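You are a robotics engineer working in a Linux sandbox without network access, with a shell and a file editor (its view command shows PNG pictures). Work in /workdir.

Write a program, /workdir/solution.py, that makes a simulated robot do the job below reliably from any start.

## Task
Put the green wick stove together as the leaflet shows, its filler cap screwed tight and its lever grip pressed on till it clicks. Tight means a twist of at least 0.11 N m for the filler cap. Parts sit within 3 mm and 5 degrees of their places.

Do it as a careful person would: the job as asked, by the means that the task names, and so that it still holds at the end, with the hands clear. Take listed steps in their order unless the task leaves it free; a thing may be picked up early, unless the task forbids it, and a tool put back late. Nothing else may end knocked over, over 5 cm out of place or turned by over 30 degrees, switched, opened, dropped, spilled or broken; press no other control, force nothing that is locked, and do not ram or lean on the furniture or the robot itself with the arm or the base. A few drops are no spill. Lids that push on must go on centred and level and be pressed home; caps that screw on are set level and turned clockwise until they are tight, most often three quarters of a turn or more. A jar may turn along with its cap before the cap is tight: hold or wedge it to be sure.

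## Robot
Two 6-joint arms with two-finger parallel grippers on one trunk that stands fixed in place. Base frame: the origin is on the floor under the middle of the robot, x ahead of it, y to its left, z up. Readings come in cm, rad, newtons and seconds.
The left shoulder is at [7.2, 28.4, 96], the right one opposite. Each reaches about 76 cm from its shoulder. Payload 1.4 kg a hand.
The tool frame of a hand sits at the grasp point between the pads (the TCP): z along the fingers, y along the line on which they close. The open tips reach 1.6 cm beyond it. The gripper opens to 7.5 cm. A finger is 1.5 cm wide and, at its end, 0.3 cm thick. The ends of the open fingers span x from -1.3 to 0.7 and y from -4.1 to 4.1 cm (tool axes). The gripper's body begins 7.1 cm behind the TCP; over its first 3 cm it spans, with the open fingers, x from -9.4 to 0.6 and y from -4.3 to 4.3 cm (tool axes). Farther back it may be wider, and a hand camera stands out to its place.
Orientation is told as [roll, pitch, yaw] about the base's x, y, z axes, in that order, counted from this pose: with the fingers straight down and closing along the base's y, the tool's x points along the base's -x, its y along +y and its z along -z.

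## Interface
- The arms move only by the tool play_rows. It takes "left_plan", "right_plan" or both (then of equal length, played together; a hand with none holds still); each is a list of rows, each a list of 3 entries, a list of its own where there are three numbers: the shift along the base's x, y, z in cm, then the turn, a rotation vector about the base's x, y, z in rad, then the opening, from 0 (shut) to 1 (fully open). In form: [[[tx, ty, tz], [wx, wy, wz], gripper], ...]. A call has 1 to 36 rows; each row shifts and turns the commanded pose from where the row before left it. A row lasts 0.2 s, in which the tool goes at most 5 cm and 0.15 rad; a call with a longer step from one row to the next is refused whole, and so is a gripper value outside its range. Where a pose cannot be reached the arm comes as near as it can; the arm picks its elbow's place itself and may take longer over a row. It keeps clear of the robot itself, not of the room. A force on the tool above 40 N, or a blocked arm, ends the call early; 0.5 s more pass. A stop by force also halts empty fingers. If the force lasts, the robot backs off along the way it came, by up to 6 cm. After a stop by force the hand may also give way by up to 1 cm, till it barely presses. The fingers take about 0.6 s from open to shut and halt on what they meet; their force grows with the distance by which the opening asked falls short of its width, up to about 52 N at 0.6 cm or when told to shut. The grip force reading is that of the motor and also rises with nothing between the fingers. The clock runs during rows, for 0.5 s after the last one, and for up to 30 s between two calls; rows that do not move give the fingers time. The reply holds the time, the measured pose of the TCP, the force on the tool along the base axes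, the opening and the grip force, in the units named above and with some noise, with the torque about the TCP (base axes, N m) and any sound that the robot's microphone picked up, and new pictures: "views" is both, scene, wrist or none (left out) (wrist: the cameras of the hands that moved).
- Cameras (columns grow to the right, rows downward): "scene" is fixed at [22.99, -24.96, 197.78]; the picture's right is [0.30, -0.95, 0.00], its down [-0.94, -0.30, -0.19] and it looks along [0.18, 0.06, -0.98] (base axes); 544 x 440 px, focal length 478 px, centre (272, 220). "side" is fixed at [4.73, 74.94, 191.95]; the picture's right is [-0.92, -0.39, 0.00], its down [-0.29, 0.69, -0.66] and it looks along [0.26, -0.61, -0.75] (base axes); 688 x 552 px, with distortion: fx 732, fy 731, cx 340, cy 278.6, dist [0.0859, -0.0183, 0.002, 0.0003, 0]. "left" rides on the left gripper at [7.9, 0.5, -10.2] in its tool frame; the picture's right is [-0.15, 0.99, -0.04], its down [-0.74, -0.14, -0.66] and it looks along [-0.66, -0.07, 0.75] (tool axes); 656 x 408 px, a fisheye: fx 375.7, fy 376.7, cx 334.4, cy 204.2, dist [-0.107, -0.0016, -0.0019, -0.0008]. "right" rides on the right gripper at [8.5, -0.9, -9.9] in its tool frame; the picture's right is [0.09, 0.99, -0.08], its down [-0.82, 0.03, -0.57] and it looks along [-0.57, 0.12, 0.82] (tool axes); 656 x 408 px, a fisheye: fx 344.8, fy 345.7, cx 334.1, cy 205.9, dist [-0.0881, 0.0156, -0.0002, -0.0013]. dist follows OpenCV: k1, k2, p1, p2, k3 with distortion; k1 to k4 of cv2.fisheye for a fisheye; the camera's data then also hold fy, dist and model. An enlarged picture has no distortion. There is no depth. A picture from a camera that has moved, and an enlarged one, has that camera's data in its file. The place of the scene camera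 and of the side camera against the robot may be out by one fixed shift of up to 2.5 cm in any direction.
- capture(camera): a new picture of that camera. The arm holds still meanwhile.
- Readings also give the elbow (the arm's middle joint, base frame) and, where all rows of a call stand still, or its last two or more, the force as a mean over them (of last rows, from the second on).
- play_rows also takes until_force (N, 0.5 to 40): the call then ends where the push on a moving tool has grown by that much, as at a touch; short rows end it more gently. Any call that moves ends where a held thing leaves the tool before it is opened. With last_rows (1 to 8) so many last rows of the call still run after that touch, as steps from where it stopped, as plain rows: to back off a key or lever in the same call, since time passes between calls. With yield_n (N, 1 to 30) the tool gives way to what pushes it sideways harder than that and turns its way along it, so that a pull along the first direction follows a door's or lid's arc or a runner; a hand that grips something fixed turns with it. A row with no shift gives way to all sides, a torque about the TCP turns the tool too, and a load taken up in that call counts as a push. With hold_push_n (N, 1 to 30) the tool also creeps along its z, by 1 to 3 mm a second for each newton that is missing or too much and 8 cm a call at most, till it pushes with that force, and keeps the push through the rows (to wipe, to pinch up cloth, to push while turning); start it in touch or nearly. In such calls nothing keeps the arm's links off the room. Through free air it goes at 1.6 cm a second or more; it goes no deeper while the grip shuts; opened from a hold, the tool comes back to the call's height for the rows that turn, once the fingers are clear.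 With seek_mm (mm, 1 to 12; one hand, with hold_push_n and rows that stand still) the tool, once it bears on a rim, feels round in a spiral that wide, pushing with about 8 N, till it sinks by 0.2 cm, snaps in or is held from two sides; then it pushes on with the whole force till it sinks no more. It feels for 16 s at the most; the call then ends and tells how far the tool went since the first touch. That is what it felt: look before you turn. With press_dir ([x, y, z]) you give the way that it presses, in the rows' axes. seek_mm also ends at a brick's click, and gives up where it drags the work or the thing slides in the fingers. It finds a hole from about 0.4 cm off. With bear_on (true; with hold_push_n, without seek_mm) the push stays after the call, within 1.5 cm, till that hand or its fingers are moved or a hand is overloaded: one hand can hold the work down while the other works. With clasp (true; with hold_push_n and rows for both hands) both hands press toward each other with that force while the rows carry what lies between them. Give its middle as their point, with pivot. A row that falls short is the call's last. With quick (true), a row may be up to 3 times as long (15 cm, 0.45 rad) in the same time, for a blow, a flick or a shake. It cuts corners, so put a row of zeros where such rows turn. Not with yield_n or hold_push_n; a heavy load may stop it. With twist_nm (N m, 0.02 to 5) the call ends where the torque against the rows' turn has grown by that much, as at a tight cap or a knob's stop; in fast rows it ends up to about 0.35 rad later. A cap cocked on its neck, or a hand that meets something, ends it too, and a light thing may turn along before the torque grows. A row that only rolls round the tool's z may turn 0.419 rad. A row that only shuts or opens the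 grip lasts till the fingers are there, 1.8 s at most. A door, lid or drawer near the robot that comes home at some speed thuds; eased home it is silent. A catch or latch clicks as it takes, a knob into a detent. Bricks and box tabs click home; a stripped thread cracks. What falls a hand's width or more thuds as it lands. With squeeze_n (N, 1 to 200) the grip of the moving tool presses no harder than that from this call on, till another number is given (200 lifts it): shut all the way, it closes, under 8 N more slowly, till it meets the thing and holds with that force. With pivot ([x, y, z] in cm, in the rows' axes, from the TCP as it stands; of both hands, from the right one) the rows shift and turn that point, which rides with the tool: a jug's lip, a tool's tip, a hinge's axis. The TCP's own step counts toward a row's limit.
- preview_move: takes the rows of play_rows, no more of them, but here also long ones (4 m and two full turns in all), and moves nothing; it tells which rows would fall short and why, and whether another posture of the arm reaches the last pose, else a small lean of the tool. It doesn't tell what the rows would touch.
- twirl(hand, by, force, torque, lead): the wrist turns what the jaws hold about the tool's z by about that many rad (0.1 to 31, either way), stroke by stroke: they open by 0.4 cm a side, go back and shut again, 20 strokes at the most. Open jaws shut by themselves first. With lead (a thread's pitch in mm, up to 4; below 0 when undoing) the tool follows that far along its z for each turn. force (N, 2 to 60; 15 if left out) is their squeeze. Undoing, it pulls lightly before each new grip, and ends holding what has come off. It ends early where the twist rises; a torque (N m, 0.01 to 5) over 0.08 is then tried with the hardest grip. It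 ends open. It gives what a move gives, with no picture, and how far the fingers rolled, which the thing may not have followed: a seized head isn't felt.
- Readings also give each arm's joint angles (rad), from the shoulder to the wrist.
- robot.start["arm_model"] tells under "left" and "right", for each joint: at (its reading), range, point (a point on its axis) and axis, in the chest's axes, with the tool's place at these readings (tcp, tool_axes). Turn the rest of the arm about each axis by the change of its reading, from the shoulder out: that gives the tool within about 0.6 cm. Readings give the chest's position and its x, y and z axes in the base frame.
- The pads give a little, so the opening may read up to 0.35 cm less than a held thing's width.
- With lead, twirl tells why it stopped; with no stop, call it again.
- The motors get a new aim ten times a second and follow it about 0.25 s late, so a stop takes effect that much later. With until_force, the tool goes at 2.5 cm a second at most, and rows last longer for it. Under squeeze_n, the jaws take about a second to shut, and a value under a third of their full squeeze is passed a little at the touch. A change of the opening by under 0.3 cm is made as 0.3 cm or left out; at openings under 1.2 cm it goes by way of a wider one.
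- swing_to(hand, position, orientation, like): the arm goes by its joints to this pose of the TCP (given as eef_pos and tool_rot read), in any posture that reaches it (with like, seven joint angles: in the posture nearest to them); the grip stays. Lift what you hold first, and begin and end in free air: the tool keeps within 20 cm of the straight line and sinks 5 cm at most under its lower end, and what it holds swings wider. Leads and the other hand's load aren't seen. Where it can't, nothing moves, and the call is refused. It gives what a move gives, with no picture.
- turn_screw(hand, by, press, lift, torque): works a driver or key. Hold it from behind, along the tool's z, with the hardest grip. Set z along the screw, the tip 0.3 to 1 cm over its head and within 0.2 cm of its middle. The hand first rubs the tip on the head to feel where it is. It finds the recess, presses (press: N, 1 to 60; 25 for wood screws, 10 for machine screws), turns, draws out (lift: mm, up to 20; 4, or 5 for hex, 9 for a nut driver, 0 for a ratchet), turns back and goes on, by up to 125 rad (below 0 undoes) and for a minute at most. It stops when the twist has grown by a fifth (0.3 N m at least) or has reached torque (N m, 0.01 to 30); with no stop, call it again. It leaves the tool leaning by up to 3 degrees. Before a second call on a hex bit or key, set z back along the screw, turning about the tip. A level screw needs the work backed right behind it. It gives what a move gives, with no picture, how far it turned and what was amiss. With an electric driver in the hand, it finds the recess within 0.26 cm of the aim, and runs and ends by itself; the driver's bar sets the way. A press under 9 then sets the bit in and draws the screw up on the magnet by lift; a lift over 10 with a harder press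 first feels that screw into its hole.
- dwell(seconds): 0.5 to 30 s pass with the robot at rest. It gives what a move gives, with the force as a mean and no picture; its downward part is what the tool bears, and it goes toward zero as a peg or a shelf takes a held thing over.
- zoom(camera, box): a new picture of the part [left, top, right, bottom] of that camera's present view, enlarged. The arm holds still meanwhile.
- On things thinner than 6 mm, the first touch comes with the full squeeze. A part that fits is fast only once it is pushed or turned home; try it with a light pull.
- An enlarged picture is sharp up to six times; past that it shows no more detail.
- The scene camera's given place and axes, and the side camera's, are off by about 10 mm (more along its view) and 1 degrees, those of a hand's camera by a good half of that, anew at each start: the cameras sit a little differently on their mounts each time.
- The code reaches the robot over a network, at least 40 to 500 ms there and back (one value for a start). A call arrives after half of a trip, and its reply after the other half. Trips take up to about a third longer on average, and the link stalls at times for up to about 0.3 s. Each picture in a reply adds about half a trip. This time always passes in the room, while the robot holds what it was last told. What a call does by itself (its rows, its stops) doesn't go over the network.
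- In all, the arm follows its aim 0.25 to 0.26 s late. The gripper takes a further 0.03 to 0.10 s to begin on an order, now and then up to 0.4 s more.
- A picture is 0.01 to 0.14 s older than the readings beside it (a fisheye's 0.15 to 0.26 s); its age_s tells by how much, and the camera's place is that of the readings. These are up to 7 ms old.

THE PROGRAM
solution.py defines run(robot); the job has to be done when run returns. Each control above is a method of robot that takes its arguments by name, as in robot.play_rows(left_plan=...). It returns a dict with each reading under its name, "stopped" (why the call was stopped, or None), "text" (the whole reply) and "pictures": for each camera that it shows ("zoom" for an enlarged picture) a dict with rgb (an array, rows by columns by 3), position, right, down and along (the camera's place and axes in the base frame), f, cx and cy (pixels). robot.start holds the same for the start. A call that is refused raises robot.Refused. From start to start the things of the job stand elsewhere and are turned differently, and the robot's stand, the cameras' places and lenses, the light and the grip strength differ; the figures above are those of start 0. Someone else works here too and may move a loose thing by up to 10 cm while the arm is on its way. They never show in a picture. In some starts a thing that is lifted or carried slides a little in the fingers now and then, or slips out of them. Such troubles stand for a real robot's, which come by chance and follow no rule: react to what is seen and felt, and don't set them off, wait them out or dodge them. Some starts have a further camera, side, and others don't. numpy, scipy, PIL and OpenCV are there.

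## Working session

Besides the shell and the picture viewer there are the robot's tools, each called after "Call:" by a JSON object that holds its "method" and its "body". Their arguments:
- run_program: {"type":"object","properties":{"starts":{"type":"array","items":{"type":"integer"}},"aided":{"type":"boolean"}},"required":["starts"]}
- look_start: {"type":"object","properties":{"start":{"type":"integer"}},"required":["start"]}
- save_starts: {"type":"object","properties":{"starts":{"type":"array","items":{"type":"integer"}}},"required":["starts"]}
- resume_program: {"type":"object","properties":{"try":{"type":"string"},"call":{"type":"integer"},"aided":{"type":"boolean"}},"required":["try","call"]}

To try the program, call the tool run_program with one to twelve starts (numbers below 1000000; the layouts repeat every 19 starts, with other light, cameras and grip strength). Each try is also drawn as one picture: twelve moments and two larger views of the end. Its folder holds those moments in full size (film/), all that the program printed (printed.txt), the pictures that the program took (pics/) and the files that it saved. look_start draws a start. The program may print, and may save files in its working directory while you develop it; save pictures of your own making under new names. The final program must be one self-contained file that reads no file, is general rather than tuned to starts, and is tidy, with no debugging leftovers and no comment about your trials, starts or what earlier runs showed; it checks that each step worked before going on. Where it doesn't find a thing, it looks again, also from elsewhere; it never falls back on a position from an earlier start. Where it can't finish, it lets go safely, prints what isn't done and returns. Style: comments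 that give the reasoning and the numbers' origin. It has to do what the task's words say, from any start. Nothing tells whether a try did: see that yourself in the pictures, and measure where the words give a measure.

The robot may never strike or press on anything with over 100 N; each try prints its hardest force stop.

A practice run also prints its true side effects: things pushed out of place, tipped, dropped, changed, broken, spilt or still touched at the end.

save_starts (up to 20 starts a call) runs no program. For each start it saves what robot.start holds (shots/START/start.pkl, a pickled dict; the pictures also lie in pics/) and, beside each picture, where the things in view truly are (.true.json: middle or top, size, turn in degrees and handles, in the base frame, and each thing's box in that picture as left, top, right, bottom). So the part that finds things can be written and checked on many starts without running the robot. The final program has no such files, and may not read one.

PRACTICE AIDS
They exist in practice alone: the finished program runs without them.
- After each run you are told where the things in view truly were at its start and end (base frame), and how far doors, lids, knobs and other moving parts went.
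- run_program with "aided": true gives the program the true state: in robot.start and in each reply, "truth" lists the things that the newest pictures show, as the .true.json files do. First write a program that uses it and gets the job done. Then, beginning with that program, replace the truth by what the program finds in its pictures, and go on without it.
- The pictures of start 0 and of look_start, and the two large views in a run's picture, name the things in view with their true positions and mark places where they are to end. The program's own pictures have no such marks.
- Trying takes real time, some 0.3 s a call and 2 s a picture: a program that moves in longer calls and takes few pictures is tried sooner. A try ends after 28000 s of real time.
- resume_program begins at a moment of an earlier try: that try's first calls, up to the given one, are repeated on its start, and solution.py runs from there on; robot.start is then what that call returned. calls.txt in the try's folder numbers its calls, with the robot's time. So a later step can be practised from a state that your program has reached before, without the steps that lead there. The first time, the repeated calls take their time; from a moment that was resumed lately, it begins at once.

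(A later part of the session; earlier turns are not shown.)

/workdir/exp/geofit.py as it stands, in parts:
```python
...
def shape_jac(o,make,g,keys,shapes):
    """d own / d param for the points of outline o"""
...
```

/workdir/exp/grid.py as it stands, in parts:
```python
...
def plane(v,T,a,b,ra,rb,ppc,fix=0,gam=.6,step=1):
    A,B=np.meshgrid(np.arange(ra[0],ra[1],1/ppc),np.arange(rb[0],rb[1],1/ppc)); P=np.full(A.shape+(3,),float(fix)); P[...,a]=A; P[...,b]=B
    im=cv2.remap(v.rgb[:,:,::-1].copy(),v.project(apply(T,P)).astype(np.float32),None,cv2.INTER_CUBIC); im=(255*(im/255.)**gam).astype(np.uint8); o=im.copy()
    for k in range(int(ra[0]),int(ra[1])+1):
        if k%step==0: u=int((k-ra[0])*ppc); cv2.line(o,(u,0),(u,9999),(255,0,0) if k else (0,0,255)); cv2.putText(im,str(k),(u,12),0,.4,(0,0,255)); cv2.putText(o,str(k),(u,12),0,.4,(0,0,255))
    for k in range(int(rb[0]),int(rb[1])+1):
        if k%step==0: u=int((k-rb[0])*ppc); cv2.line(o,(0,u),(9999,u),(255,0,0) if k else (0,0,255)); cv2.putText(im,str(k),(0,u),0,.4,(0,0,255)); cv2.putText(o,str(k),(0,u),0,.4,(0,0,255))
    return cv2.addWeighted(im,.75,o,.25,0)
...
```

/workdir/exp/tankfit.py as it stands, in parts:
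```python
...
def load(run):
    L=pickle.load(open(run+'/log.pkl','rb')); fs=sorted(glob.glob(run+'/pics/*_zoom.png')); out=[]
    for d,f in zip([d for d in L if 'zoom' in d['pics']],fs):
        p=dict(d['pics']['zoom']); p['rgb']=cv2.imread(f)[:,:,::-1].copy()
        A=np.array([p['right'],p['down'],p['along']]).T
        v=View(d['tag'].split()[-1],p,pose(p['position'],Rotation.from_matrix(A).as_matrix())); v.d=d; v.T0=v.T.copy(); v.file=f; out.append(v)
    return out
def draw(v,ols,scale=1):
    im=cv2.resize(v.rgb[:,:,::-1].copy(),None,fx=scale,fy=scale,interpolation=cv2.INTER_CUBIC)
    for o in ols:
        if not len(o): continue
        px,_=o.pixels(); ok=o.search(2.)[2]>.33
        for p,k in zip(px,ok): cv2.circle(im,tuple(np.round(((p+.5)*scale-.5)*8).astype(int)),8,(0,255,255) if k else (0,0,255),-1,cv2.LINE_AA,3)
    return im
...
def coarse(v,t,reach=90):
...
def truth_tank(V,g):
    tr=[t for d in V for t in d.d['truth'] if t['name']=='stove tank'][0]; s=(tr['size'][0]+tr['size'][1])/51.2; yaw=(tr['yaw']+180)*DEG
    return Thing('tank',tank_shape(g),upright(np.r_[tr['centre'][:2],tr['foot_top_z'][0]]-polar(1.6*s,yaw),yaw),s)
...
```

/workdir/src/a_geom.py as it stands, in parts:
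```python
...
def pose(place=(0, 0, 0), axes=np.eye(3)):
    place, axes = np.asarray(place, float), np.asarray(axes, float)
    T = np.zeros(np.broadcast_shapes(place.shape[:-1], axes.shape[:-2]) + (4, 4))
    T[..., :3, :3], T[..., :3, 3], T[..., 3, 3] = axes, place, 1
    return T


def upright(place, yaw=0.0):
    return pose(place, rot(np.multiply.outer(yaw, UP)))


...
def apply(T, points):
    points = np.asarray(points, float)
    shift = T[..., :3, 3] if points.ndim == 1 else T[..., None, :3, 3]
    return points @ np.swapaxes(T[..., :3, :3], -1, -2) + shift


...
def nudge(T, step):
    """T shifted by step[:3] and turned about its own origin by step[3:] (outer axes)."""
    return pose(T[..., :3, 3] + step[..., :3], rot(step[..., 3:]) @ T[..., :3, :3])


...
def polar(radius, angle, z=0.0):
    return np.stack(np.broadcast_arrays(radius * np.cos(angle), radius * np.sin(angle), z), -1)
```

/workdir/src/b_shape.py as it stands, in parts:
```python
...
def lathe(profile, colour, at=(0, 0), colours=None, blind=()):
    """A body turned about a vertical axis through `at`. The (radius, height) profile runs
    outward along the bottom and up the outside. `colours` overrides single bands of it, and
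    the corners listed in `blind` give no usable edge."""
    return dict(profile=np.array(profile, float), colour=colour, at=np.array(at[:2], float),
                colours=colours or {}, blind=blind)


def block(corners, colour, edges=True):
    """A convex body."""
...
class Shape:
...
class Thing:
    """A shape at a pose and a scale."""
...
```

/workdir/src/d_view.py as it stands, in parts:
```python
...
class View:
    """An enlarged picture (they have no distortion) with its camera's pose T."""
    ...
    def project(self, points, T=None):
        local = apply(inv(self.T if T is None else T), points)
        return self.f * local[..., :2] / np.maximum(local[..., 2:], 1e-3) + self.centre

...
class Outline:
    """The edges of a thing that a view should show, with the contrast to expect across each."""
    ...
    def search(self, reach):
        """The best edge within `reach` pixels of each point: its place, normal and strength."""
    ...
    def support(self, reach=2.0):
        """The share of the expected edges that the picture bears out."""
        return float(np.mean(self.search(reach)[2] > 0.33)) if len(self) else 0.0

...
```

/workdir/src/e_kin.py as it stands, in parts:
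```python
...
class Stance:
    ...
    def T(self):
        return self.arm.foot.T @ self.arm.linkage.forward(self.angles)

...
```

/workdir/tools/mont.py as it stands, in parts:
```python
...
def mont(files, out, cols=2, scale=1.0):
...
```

View /workdir/tmp/a.png

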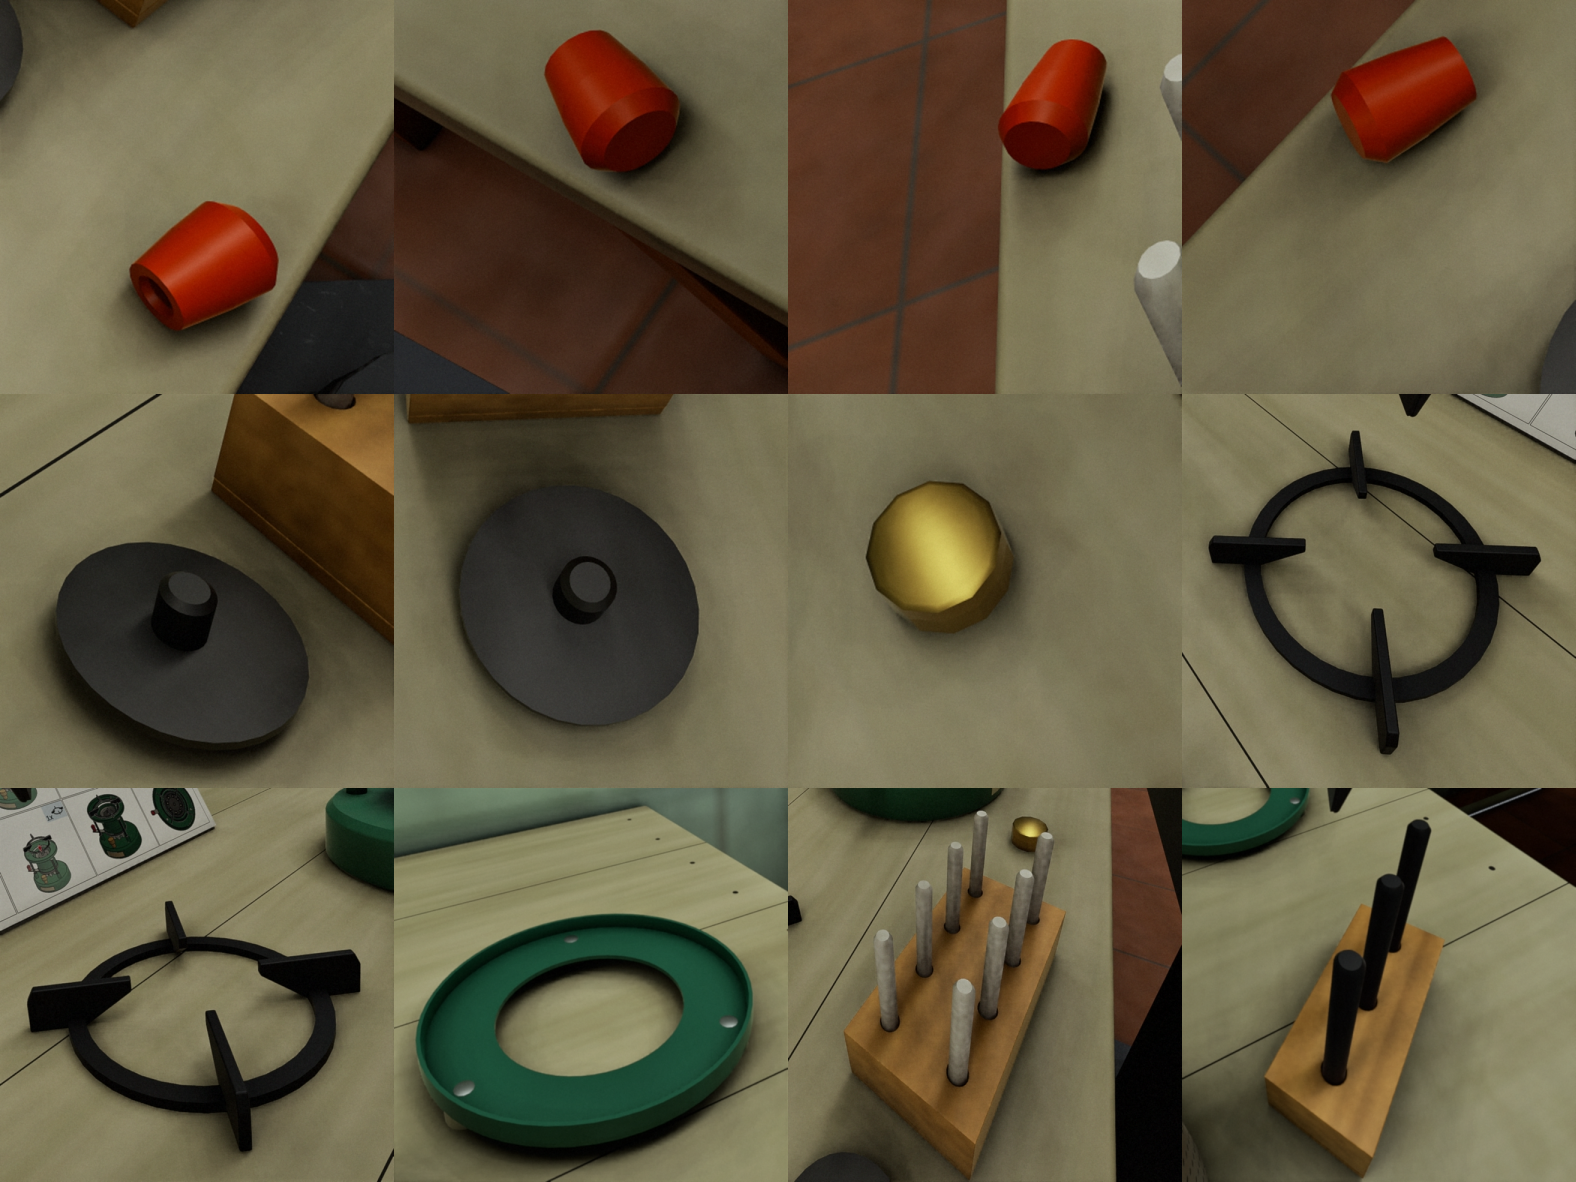

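```bash
cd /workdir; cat > exp/parts1.py <<'EOF'
from geofit import *
import sys
P,tank=pickle.load(open('tmp/parts13.pkl','rb')); S=tank.scale; Z=tank.T[2,3]
def tube(c,top): return lambda g:Shape(lathe([(g['ri'],0),(g['ro'],0),(g['ro'],g['h']),(g['ri'],g['h']),(g['ri'],0)],c,colours={2:top},blind=(4,)))
def rod(g,at,c): return lathe([(g['r'],g['h']),(g['r'],g['z1']),(g['rt'],g['z2']),(0,g['z2'])],c,at,blind=(0,))
def fin(g,k): return block([about2(k)@[r,y*g['w'],z] for y in(-1,1) for r,z in((g['f1'],0),(g['f2'],0),(g['f2'],g['fh']),(g['f0'],g['fh']),(g['f0'],g['fl']))],BLACK)
about2=lambda k:rot([0,0,k*np.pi/2])
M=dict(
narrow=(tube(TIN,COTTON),dict(ri=2.75,ro=2.9,h=8.),[38.7,47,0]),
wide=(tube(TIN,COTTON),dict(ri=4.85,ro=5.,h=9.),[28.8,-27,0]),
shield=(tube(GREEN,PALE_GREEN),dict(ri=5.95,ro=6.1,h=10.),[49,-25.5,0]),
spreader=(lambda g:Shape(lathe([(0,g['z0']),(g['r'],g['z0']),(g['r'],g['z1']),(g['k'],g['z2']),(g['k'],g['z3']),(g['kt'],g['z4']),(0,g['z4'])],IRON,colours={3:BLACK})),dict(z0=.8,r=3.1,z1=1.05,z2=1.3,k=.7,z3=2.65,kt=.5,z4=2.9),[30.2,34,0]),
cap=(lambda g:Shape(lathe([(0,0),(g['r'],0),(g['r'],g['h']),(0,g['h'])],BRASS)),dict(r=1.45,h=1.7),[25.7,3.8,0]),
grip=(lambda g:Shape(lathe([(0,.01),(g['ri'],.01),(g['r0'],0),(g['r1'],g['z1']),(g['r2'],g['z2']),(0,g['z2'])],RED,colours={0:BLACK})),dict(ri=.45,r0=.75,r1=1.1,z1=2.2,r2=.8,z2=2.7),[21.7,35.3,None]),
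ring=(lambda g:Shape(lathe([(g['ri'],g['z0']),(g['ro'],g['z0']),(g['ro'],g['z2']),(g['rr'],g['z2']),(g['rr'],g['z1']),(g['ri'],g['z1']),(g['ri'],g['z0'])],GREEN,colours={2:PALE_GREEN},blind=(6,)),*[lathe([(g['rv'],g['z1']),(0,g['z1']+.1)],STEEL,polar(g['R'],k*120*DEG)) for k in range(3)]),dict(ri=6.6,ro=11.3,rr=11.,z0=1.4,z1=1.8,z2=2.8,rv=.5,R=9.5),[59,-45.6,None]),
stand=(lambda g:Shape(lathe([(g['ri'],0),(g['ro'],0),(g['ro'],g['h']),(g['ri'],g['h']),(g['ri'],0)],BLACK,blind=(4,)),*[fin(g,k) for k in range(4)]),dict(ri=7.1,ro=8.2,h=.7,w=.3,f0=4.2,f1=7.,f2=10.5,fh=2.6,fl=1.9),[49.1,27.1,None]),
rack8=(lambda g:Shape(box((-g['a'],g['a']),(-g['b'],g['b']),(0,g['h']),OAK),*[rod(g,(i*g['dx'],j*g['dy']),COTTON) for i in(-1.5,-.5,.5,1.5) for j in(-.5,.5)]),dict(a=7.5,b=4.,h=4.5,dx=3.6,dy=4.,r=.45,rt=.3,z1=11.2,z2=11.6),[27.8,21.8,77*DEG]),
rack3=(lambda g:Shape(box((-g['a'],g['a']),(-g['b'],g['b']),(0,g['h']),OAK),*[rod(g,(i*g['dx'],0),BLACK) for i in(-1,0,1)]),dict(a=7,b=3.,h=4.5,dx=4.5,r=.6,rt=.4,z1=14.8,z2=15.1),[30.4,-43.4,-61*DEG]))
def fitpart(W,make,g,T,sd,keys=None,reaches=(20,14,10,7,5,4,3,2,2),S=S,others=()):
    keys=list(g) if keys is None else keys; t=Thing('p',make(g),T,S); K=len(keys); dc=np.zeros((len(W),6)); T0=[v.T for v in W]; dt=np.zeros(6)
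    for reach in reaches:
        shapes={k:make({**g,k:g[k]+1e-4}) for k in keys}; R=[];Wt=[];J=[]
        for i,v in enumerate(W):
            o=Outline(v,t,others,6); o.spacing=6; tg,n,w=o.search(reach); X=t.at(o.own); f=lambda X,T:((v.project(X,T)-tg)*n).sum(1); r=f(X,v.T); j=np.zeros((len(r),K+6+6*len(W)))
            if K: j[:,:K]=np.array([(f(t.at(o.own+1e-4*d),v.T)-r)/1e-4 for d in shape_jac(o,make,g,keys,shapes)]).T
            j[:,K:K+6]=np.array([(f(apply(nudge(t.T,e*1e-4),o.own*S),v.T)-r)/1e-4 for e in np.eye(6)]).T
            j[:,K+6+6*i:K+12+6*i]=np.array([(f(X,nudge(v.T,e*1e-4))-r)/1e-4 for e in np.eye(6)]).T
            R.append(r);Wt.append(w*(w>.25)*.3);J.append(j)
        R,Wt,J=map(np.concatenate,(R,Wt,J)); pr=np.r_[[10.]*K,1/np.square(sd),np.tile([400]*3+[2.5e5]*3,len(W))]; x0=np.r_[np.zeros(K),dt,dc.ravel()]; d=np.zeros(len(pr))
        for it in range(8):
            w=Wt/(1+((R+J@d)/(reach/3))**2)**2; d=-np.linalg.solve(J.T@(J*w[:,None])+np.diag(pr),J.T@(w*R)+pr*x0)
        g={**g,**{k:g[k]+x for k,x in zip(keys,d)}}; t.shape=make(g); dt+=d[K:K+6]; t.T=nudge(T,dt); dc+=d[K+6:].reshape(-1,6)
        for v,a,b in zip(W,T0,dc): v.T=nudge(a,b)
    return g,t
if __name__=='__main__':
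  ims=[]
  for name in sys.argv[1:] or M:
    make,g,(x,y,yaw)=M[name]; W=P[name]; lie=pose([0,0,1.],rot([0,82*DEG,0]))@pose([0,0,-1.5]) if name=='grip' else np.eye(4); sh=make(g)
    if yaw is None: yaw=max(np.arange(0,360 if name=='grip' else 120,3)*DEG,key=lambda a:sum(Outline(v,Thing('p',sh,upright([x,y,Z],a)@lie,S)).search(8)[2].mean() for v in W[:3]))
    g,t=fitpart(W,make,g,upright([x,y,Z],yaw)@lie,[1,1,1,.2,.2,.2] if name=='grip' else [1,1,.05,.002,.002,.2])
    print(name,{k:round(float(x),2) for k,x in g.items()},t.T[:3,3]-[0,0,Z],t.T[:3,2],np.array([Outline(v,t).support() for v in W]).round(2)); ims.append(draw(W[1],[Outline(W[1],t)])[::-1,::-1])
  mont(ims,'tmp/a.png',5,.55)
EOF
python3 exp/parts1.py
```

```text
narrow {'ri': 2.69, 'ro': 2.83, 'h': 8.06} [38.659 46.953 -0.05 ] [ 0.002 -0.001  1.   ] [0.87 0.73 0.72 0.64 0.63 0.7 ]
wide {'ri': 4.77, 'ro': 4.92, 'h': 9.1} [ 28.816 -27.     -0.06 ] [-0.     0.001  1.   ] [0.77 0.76 0.72 0.62 0.64 0.66]
shield {'ri': 6.05, 'ro': 6.05, 'h': 10.08} [ 48.992 -25.432  -0.01 ] [ 0.001 -0.002  1.   ] [0.79 0.66 0.69 0.69 0.68 0.55]
spreader {'z0': 0.18, 'r': 3.1, 'z1': 1.04, 'z2': 1.24, 'k': 0.7, 'z3': 2.64, 'kt': 0.5, 'z4': 2.85} [30.18  34.007 -0.   ] [ 0.001 -0.     1.   ] [0.95 0.94 0.87 0.91 0.9  0.93]
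cap {'r': 1.6, 'h': 1.91} [25.6    3.846 -0.018] [0. 0. 1.] [0.91 0.64 0.54 0.75 0.83 0.78]
grip {'ri': 0.49, 'r0': 0.79, 'r1': 1.09, 'z1': 2.4, 'r2': 0.79, 'z2': 2.8} [22.234 36.729  0.918] [-0.373 -0.924  0.088] [0.86 0.88 0.7  0.78 0.86 0.71]
ring {'ri': 6.38, 'ro': 11.02, 'rr': 10.76, 'z0': 0.44, 'z1': 1.81, 'z2': 2.91, 'rv': 0.59, 'R': 9.49} [ 59.304 -45.641  -0.   ] [-0.     0.002  1.   ] [0.91 0.84 0.88 0.85 0.85 0.83]
stand {'ri': 6.99, 'ro': 8.09, 'h': 0.57, 'w': 0.28, 'f0': 4.02, 'f1': 7.02, 'f2': 10.36, 'fh': 2.74, 'fl': 2.01} [48.943 27.105 -0.015] [ 0.    -0.001  1.   ] [0.96 0.94 0.94 0.94 0.94 0.95]
rack8 {'a': 7.24, 'b': 3.74, 'h': 4.46, 'dx': 3.6, 'dy': 4.0, 'r': 0.45, 'rt': 0.3, 'z1': 11.25, 'z2': 11.57} [27.732 21.802  0.013] [ 0.002 -0.     1.   ] [0.76 0.77 0.73 0.8  0.73 0.8 ]
rack3 {'a': 6.74, 'b': 2.99, 'h': 4.49, 'dx': 4.5, 'r': 0.58, 'rt': 0.42, 'z1': 14.82, 'z2': 15.11} [ 30.273 -43.436   0.008] [-0.001  0.003  1.   ] [0.73 0.79 0.83 0.83 0.93 0.91]
```

View /workdir/tmp/a.png

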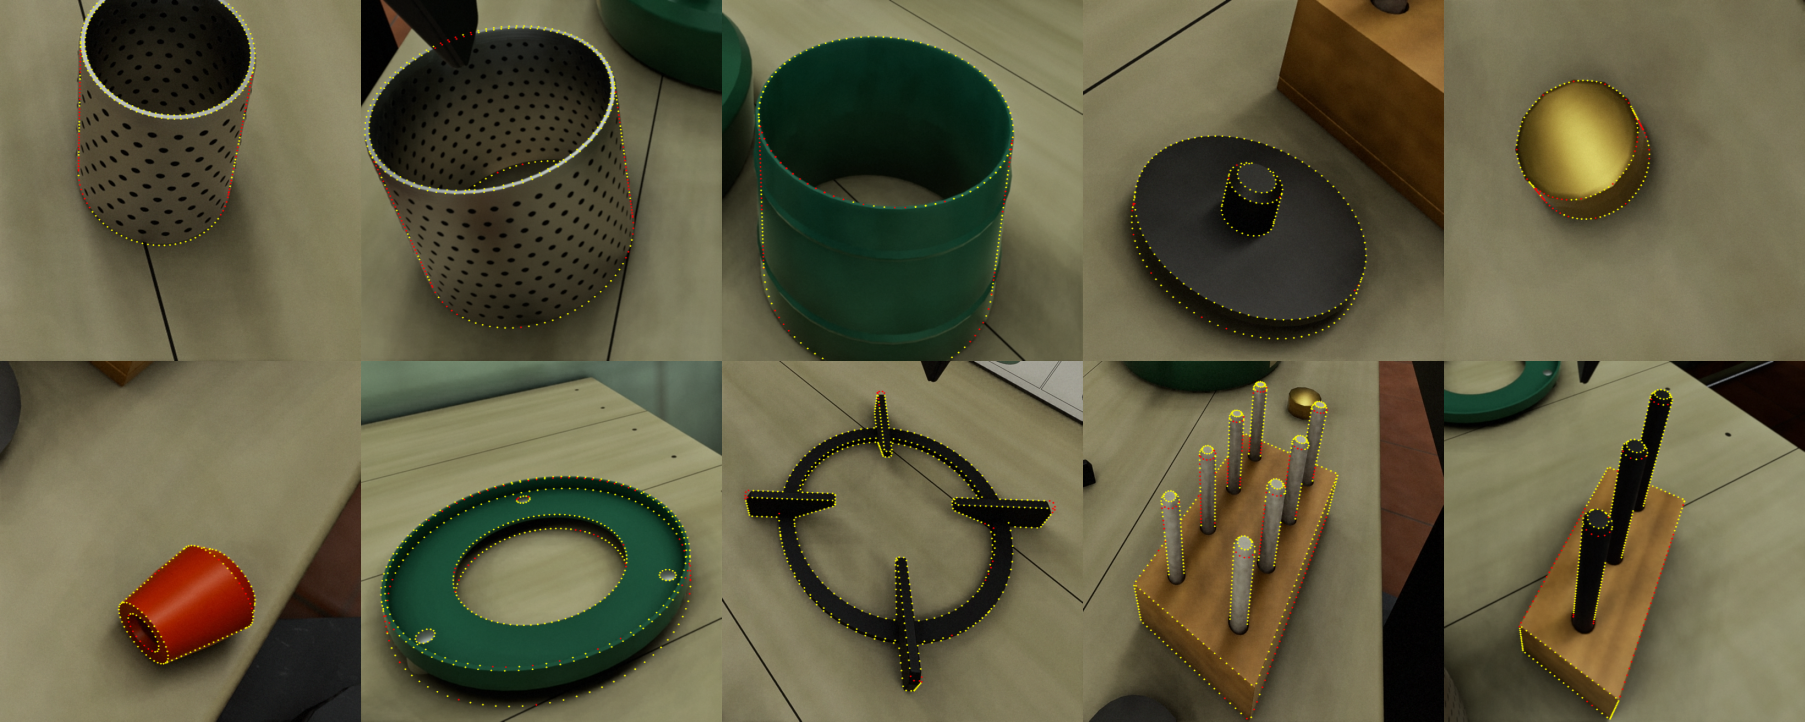

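```bash
cd /workdir
cat > exp/leaf.py <<'EOF'
from grid import *
def sview(s,c):
    st=pickle.load(open(f'shots/{s}/start.pkl','rb')); p=dict(st['pictures'][c])
    if 'dist' in p: K=np.array([[p['f'],0,p['cx']-.5],[0,p['fy'],p['cy']-.5],[0,0,1]]); K2=K.copy(); K2[1,1]=p['f']; p['rgb']=cv2.undistort(p['rgb'],K,np.array(p['dist'],float),None,K2)
    v=View(c,p,pose(p['position'],Rotation.from_matrix(np.array([p['right'],p['down'],p['along']]).T).as_matrix()))
    import json; v.d=dict(truth=json.load(open(f'shots/{s}/pics/000_scene.true.json'))['things']); return v
if __name__=='__main__':
    a,b=sview(6,'scene'),sview(6,'side'); t=truth_tank([a],G); print(coarse(a,t,25),coarse(b,t,25),t.T[:3,3])
    c=sview(1,'scene'); t1=truth_tank([c],G); coarse(c,t1,25); d=sview(1,'side'); coarse(d,t1,25)
    mont([cv2.resize(c.rgb[:,:,::-1],None,fx=1.25,fy=1.25),d.rgb[:,:,::-1],plane(c,np.eye(4),0,1,(-30,30),(-60,60),4.6,89.3,step=10)],'tmp/a.png',3)
    pickle.dump((c,d,t1),open('tmp/l.pkl','wb'))
EOF
python3 exp/leaf.py
```

```text
0.9836867862969005 0.9538461538461539 [61.173 -9.251 73.1  ]
```

View /workdir/tmp/a.png

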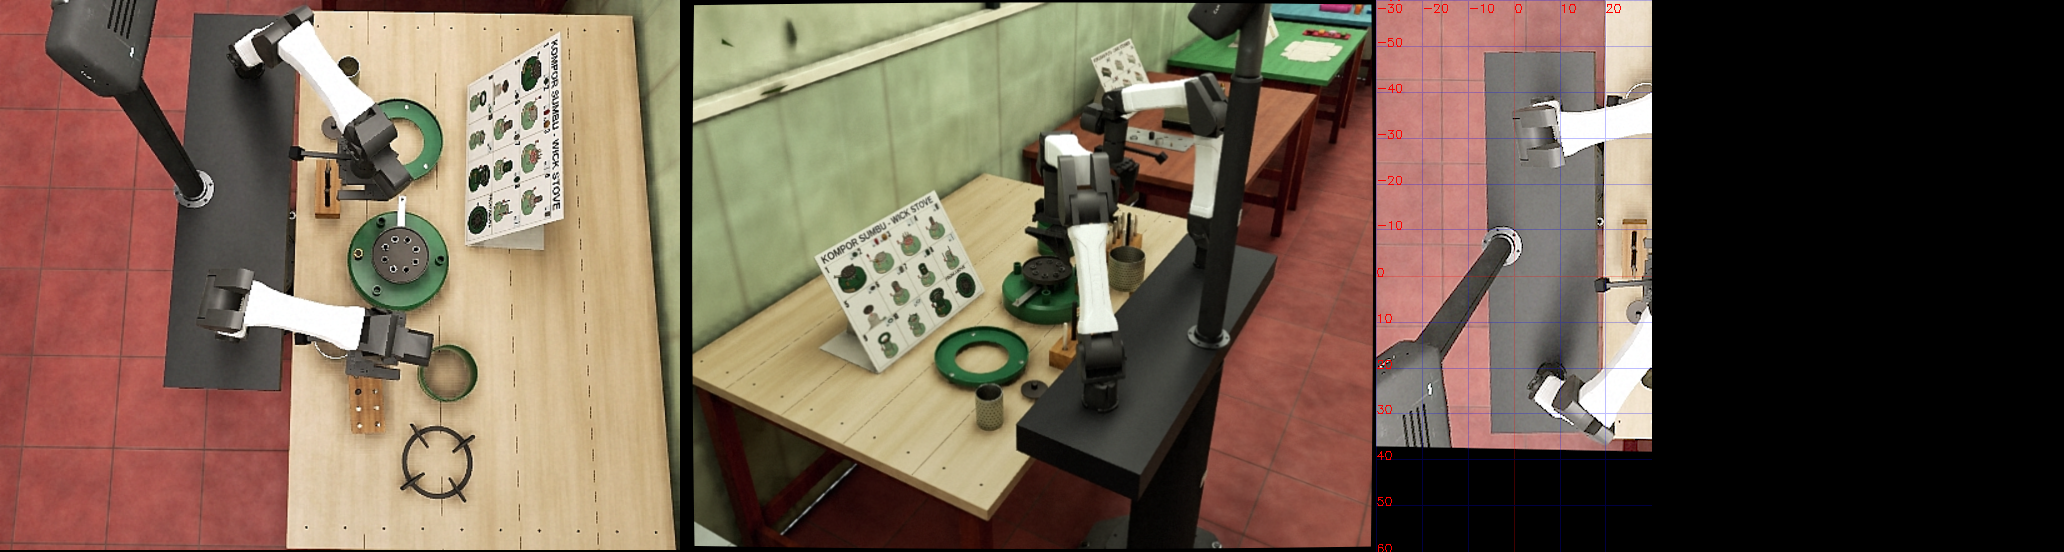

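```bash
cd /workdir && ls -la . src exp tools tmp runs | head -120
```

```text
.:
total 48
drwxr-xr-x 10 agent agent 4096 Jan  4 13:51 .
drwxr-xr-x 22 root  root  4096 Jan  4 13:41 ..
drwxr-xr-x  3 agent agent 4096 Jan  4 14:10 exp
drwxr-xr-x  2 agent agent 4096 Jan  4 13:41 pics
drwxr-xr-x  9 agent agent 4096 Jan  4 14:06 runs
drwxr-xr-x 21 agent agent 4096 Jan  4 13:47 shots
-rw-r--r--  1 agent agent 1535 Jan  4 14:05 solution.py
drwxr-xr-x  2 agent agent 4096 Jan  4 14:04 src
drwxr-xr-x  3 agent agent 4096 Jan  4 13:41 start0
drwxr-xr-x  2 agent agent 4096 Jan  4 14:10 tmp
drwxr-xr-x  2 agent agent 4096 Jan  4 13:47 tools

exp:
total 76
drwxr-xr-x  3 agent agent 4096 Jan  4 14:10 .
drwxr-xr-x 10 agent agent 4096 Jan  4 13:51 ..
drwxr-xr-x  2 agent agent 4096 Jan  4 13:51 __pycache__
-rw-r--r--  1 agent agent 2291 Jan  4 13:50 base.py
-rw-r--r--  1 agent agent 2547 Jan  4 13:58 errfit.py
-rw-r--r--  1 agent agent 3442 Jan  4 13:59 errfit2.py
-rw-r--r--  1 agent agent 1425 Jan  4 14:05 finger.py
-rw-r--r--  1 agent agent 1012 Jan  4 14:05 finger2.py
-rw-r--r--  1 agent agent 1439 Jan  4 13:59 fric.py
-rw-r--r--  1 agent agent 1192 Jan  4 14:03 fric2.py
-rw-r--r--  1 agent agent 2847 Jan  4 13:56 geofit.py
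-rw-r--r--  1 agent agent 2410 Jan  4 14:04 grid.py
-rw-r--r--  1 agent agent 2167 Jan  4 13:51 kin.py
-rw-r--r--  1 agent agent  957 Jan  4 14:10 leaf.py
-rw-r--r--  1 agent agent  599 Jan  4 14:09 parts0.py
-rw-r--r--  1 agent agent 4533 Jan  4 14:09 parts1.py
-rw-r--r--  1 agent agent 4100 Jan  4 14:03 tankfit.py

runs:
total 36
drwxr-xr-x  9 agent agent 4096 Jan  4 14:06 .
drwxr-xr-x 10 agent agent 4096 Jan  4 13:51 ..
drwxr-xr-x  4 agent agent 4096 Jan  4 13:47 002_start0
drwxr-xr-x  4 agent agent 4096 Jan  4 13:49 003_start4
drwxr-xr-x  4 agent agent 4096 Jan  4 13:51 004_start2
drwxr-xr-x  4 agent agent 4096 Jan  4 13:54 005_start0
drwxr-xr-x  4 agent agent 4096 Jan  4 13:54 005_start13
drwxr-xr-x  4 agent agent 4096 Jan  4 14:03 006_start13
drwxr-xr-x  4 agent agent 4096 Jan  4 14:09 007_start13

src:
total 40
drwxr-xr-x  2 agent agent 4096 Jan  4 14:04 .
drwxr-xr-x 10 agent agent 4096 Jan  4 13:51 ..
-rw-r--r--  1 agent agent 2348 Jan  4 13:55 a_geom.py
-rw-r--r--  1 agent agent 8096 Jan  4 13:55 b_shape.py
-rw-r--r--  1 agent agent 2490 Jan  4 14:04 c_belief.py
-rw-r--r--  1 agent agent 5901 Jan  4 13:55 d_view.py
-rw-r--r--  1 agent agent 5736 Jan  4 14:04 e_kin.py

tmp:
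total 98188
drwxr-xr-x  2 agent agent     4096 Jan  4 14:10 .
drwxr-xr-x 10 agent agent     4096 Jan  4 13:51 ..
-rw-r--r--  1 agent agent  1374060 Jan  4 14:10 a.png
-rw-r--r--  1 agent agent  2434103 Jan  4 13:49 b.png
-rw-r--r--  1 agent agent   238786 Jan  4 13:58 fix0.pkl
-rw-r--r--  1 agent agent   238777 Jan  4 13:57 fix13.pkl
-rw-r--r--  1 agent agent 24178753 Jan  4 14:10 l.pkl
-rw-r--r--  1 agent agent      386 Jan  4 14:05 parts13.json
-rw-r--r--  1 agent agent 72051799 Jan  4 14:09 parts13.pkl

tools:
total 12
drwxr-xr-x  2 agent agent 4096 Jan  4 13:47 .
drwxr-xr-x 10 agent agent 4096 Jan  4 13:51 ..
-rw-r--r--  1 agent agent  802 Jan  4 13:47 mont.py
```

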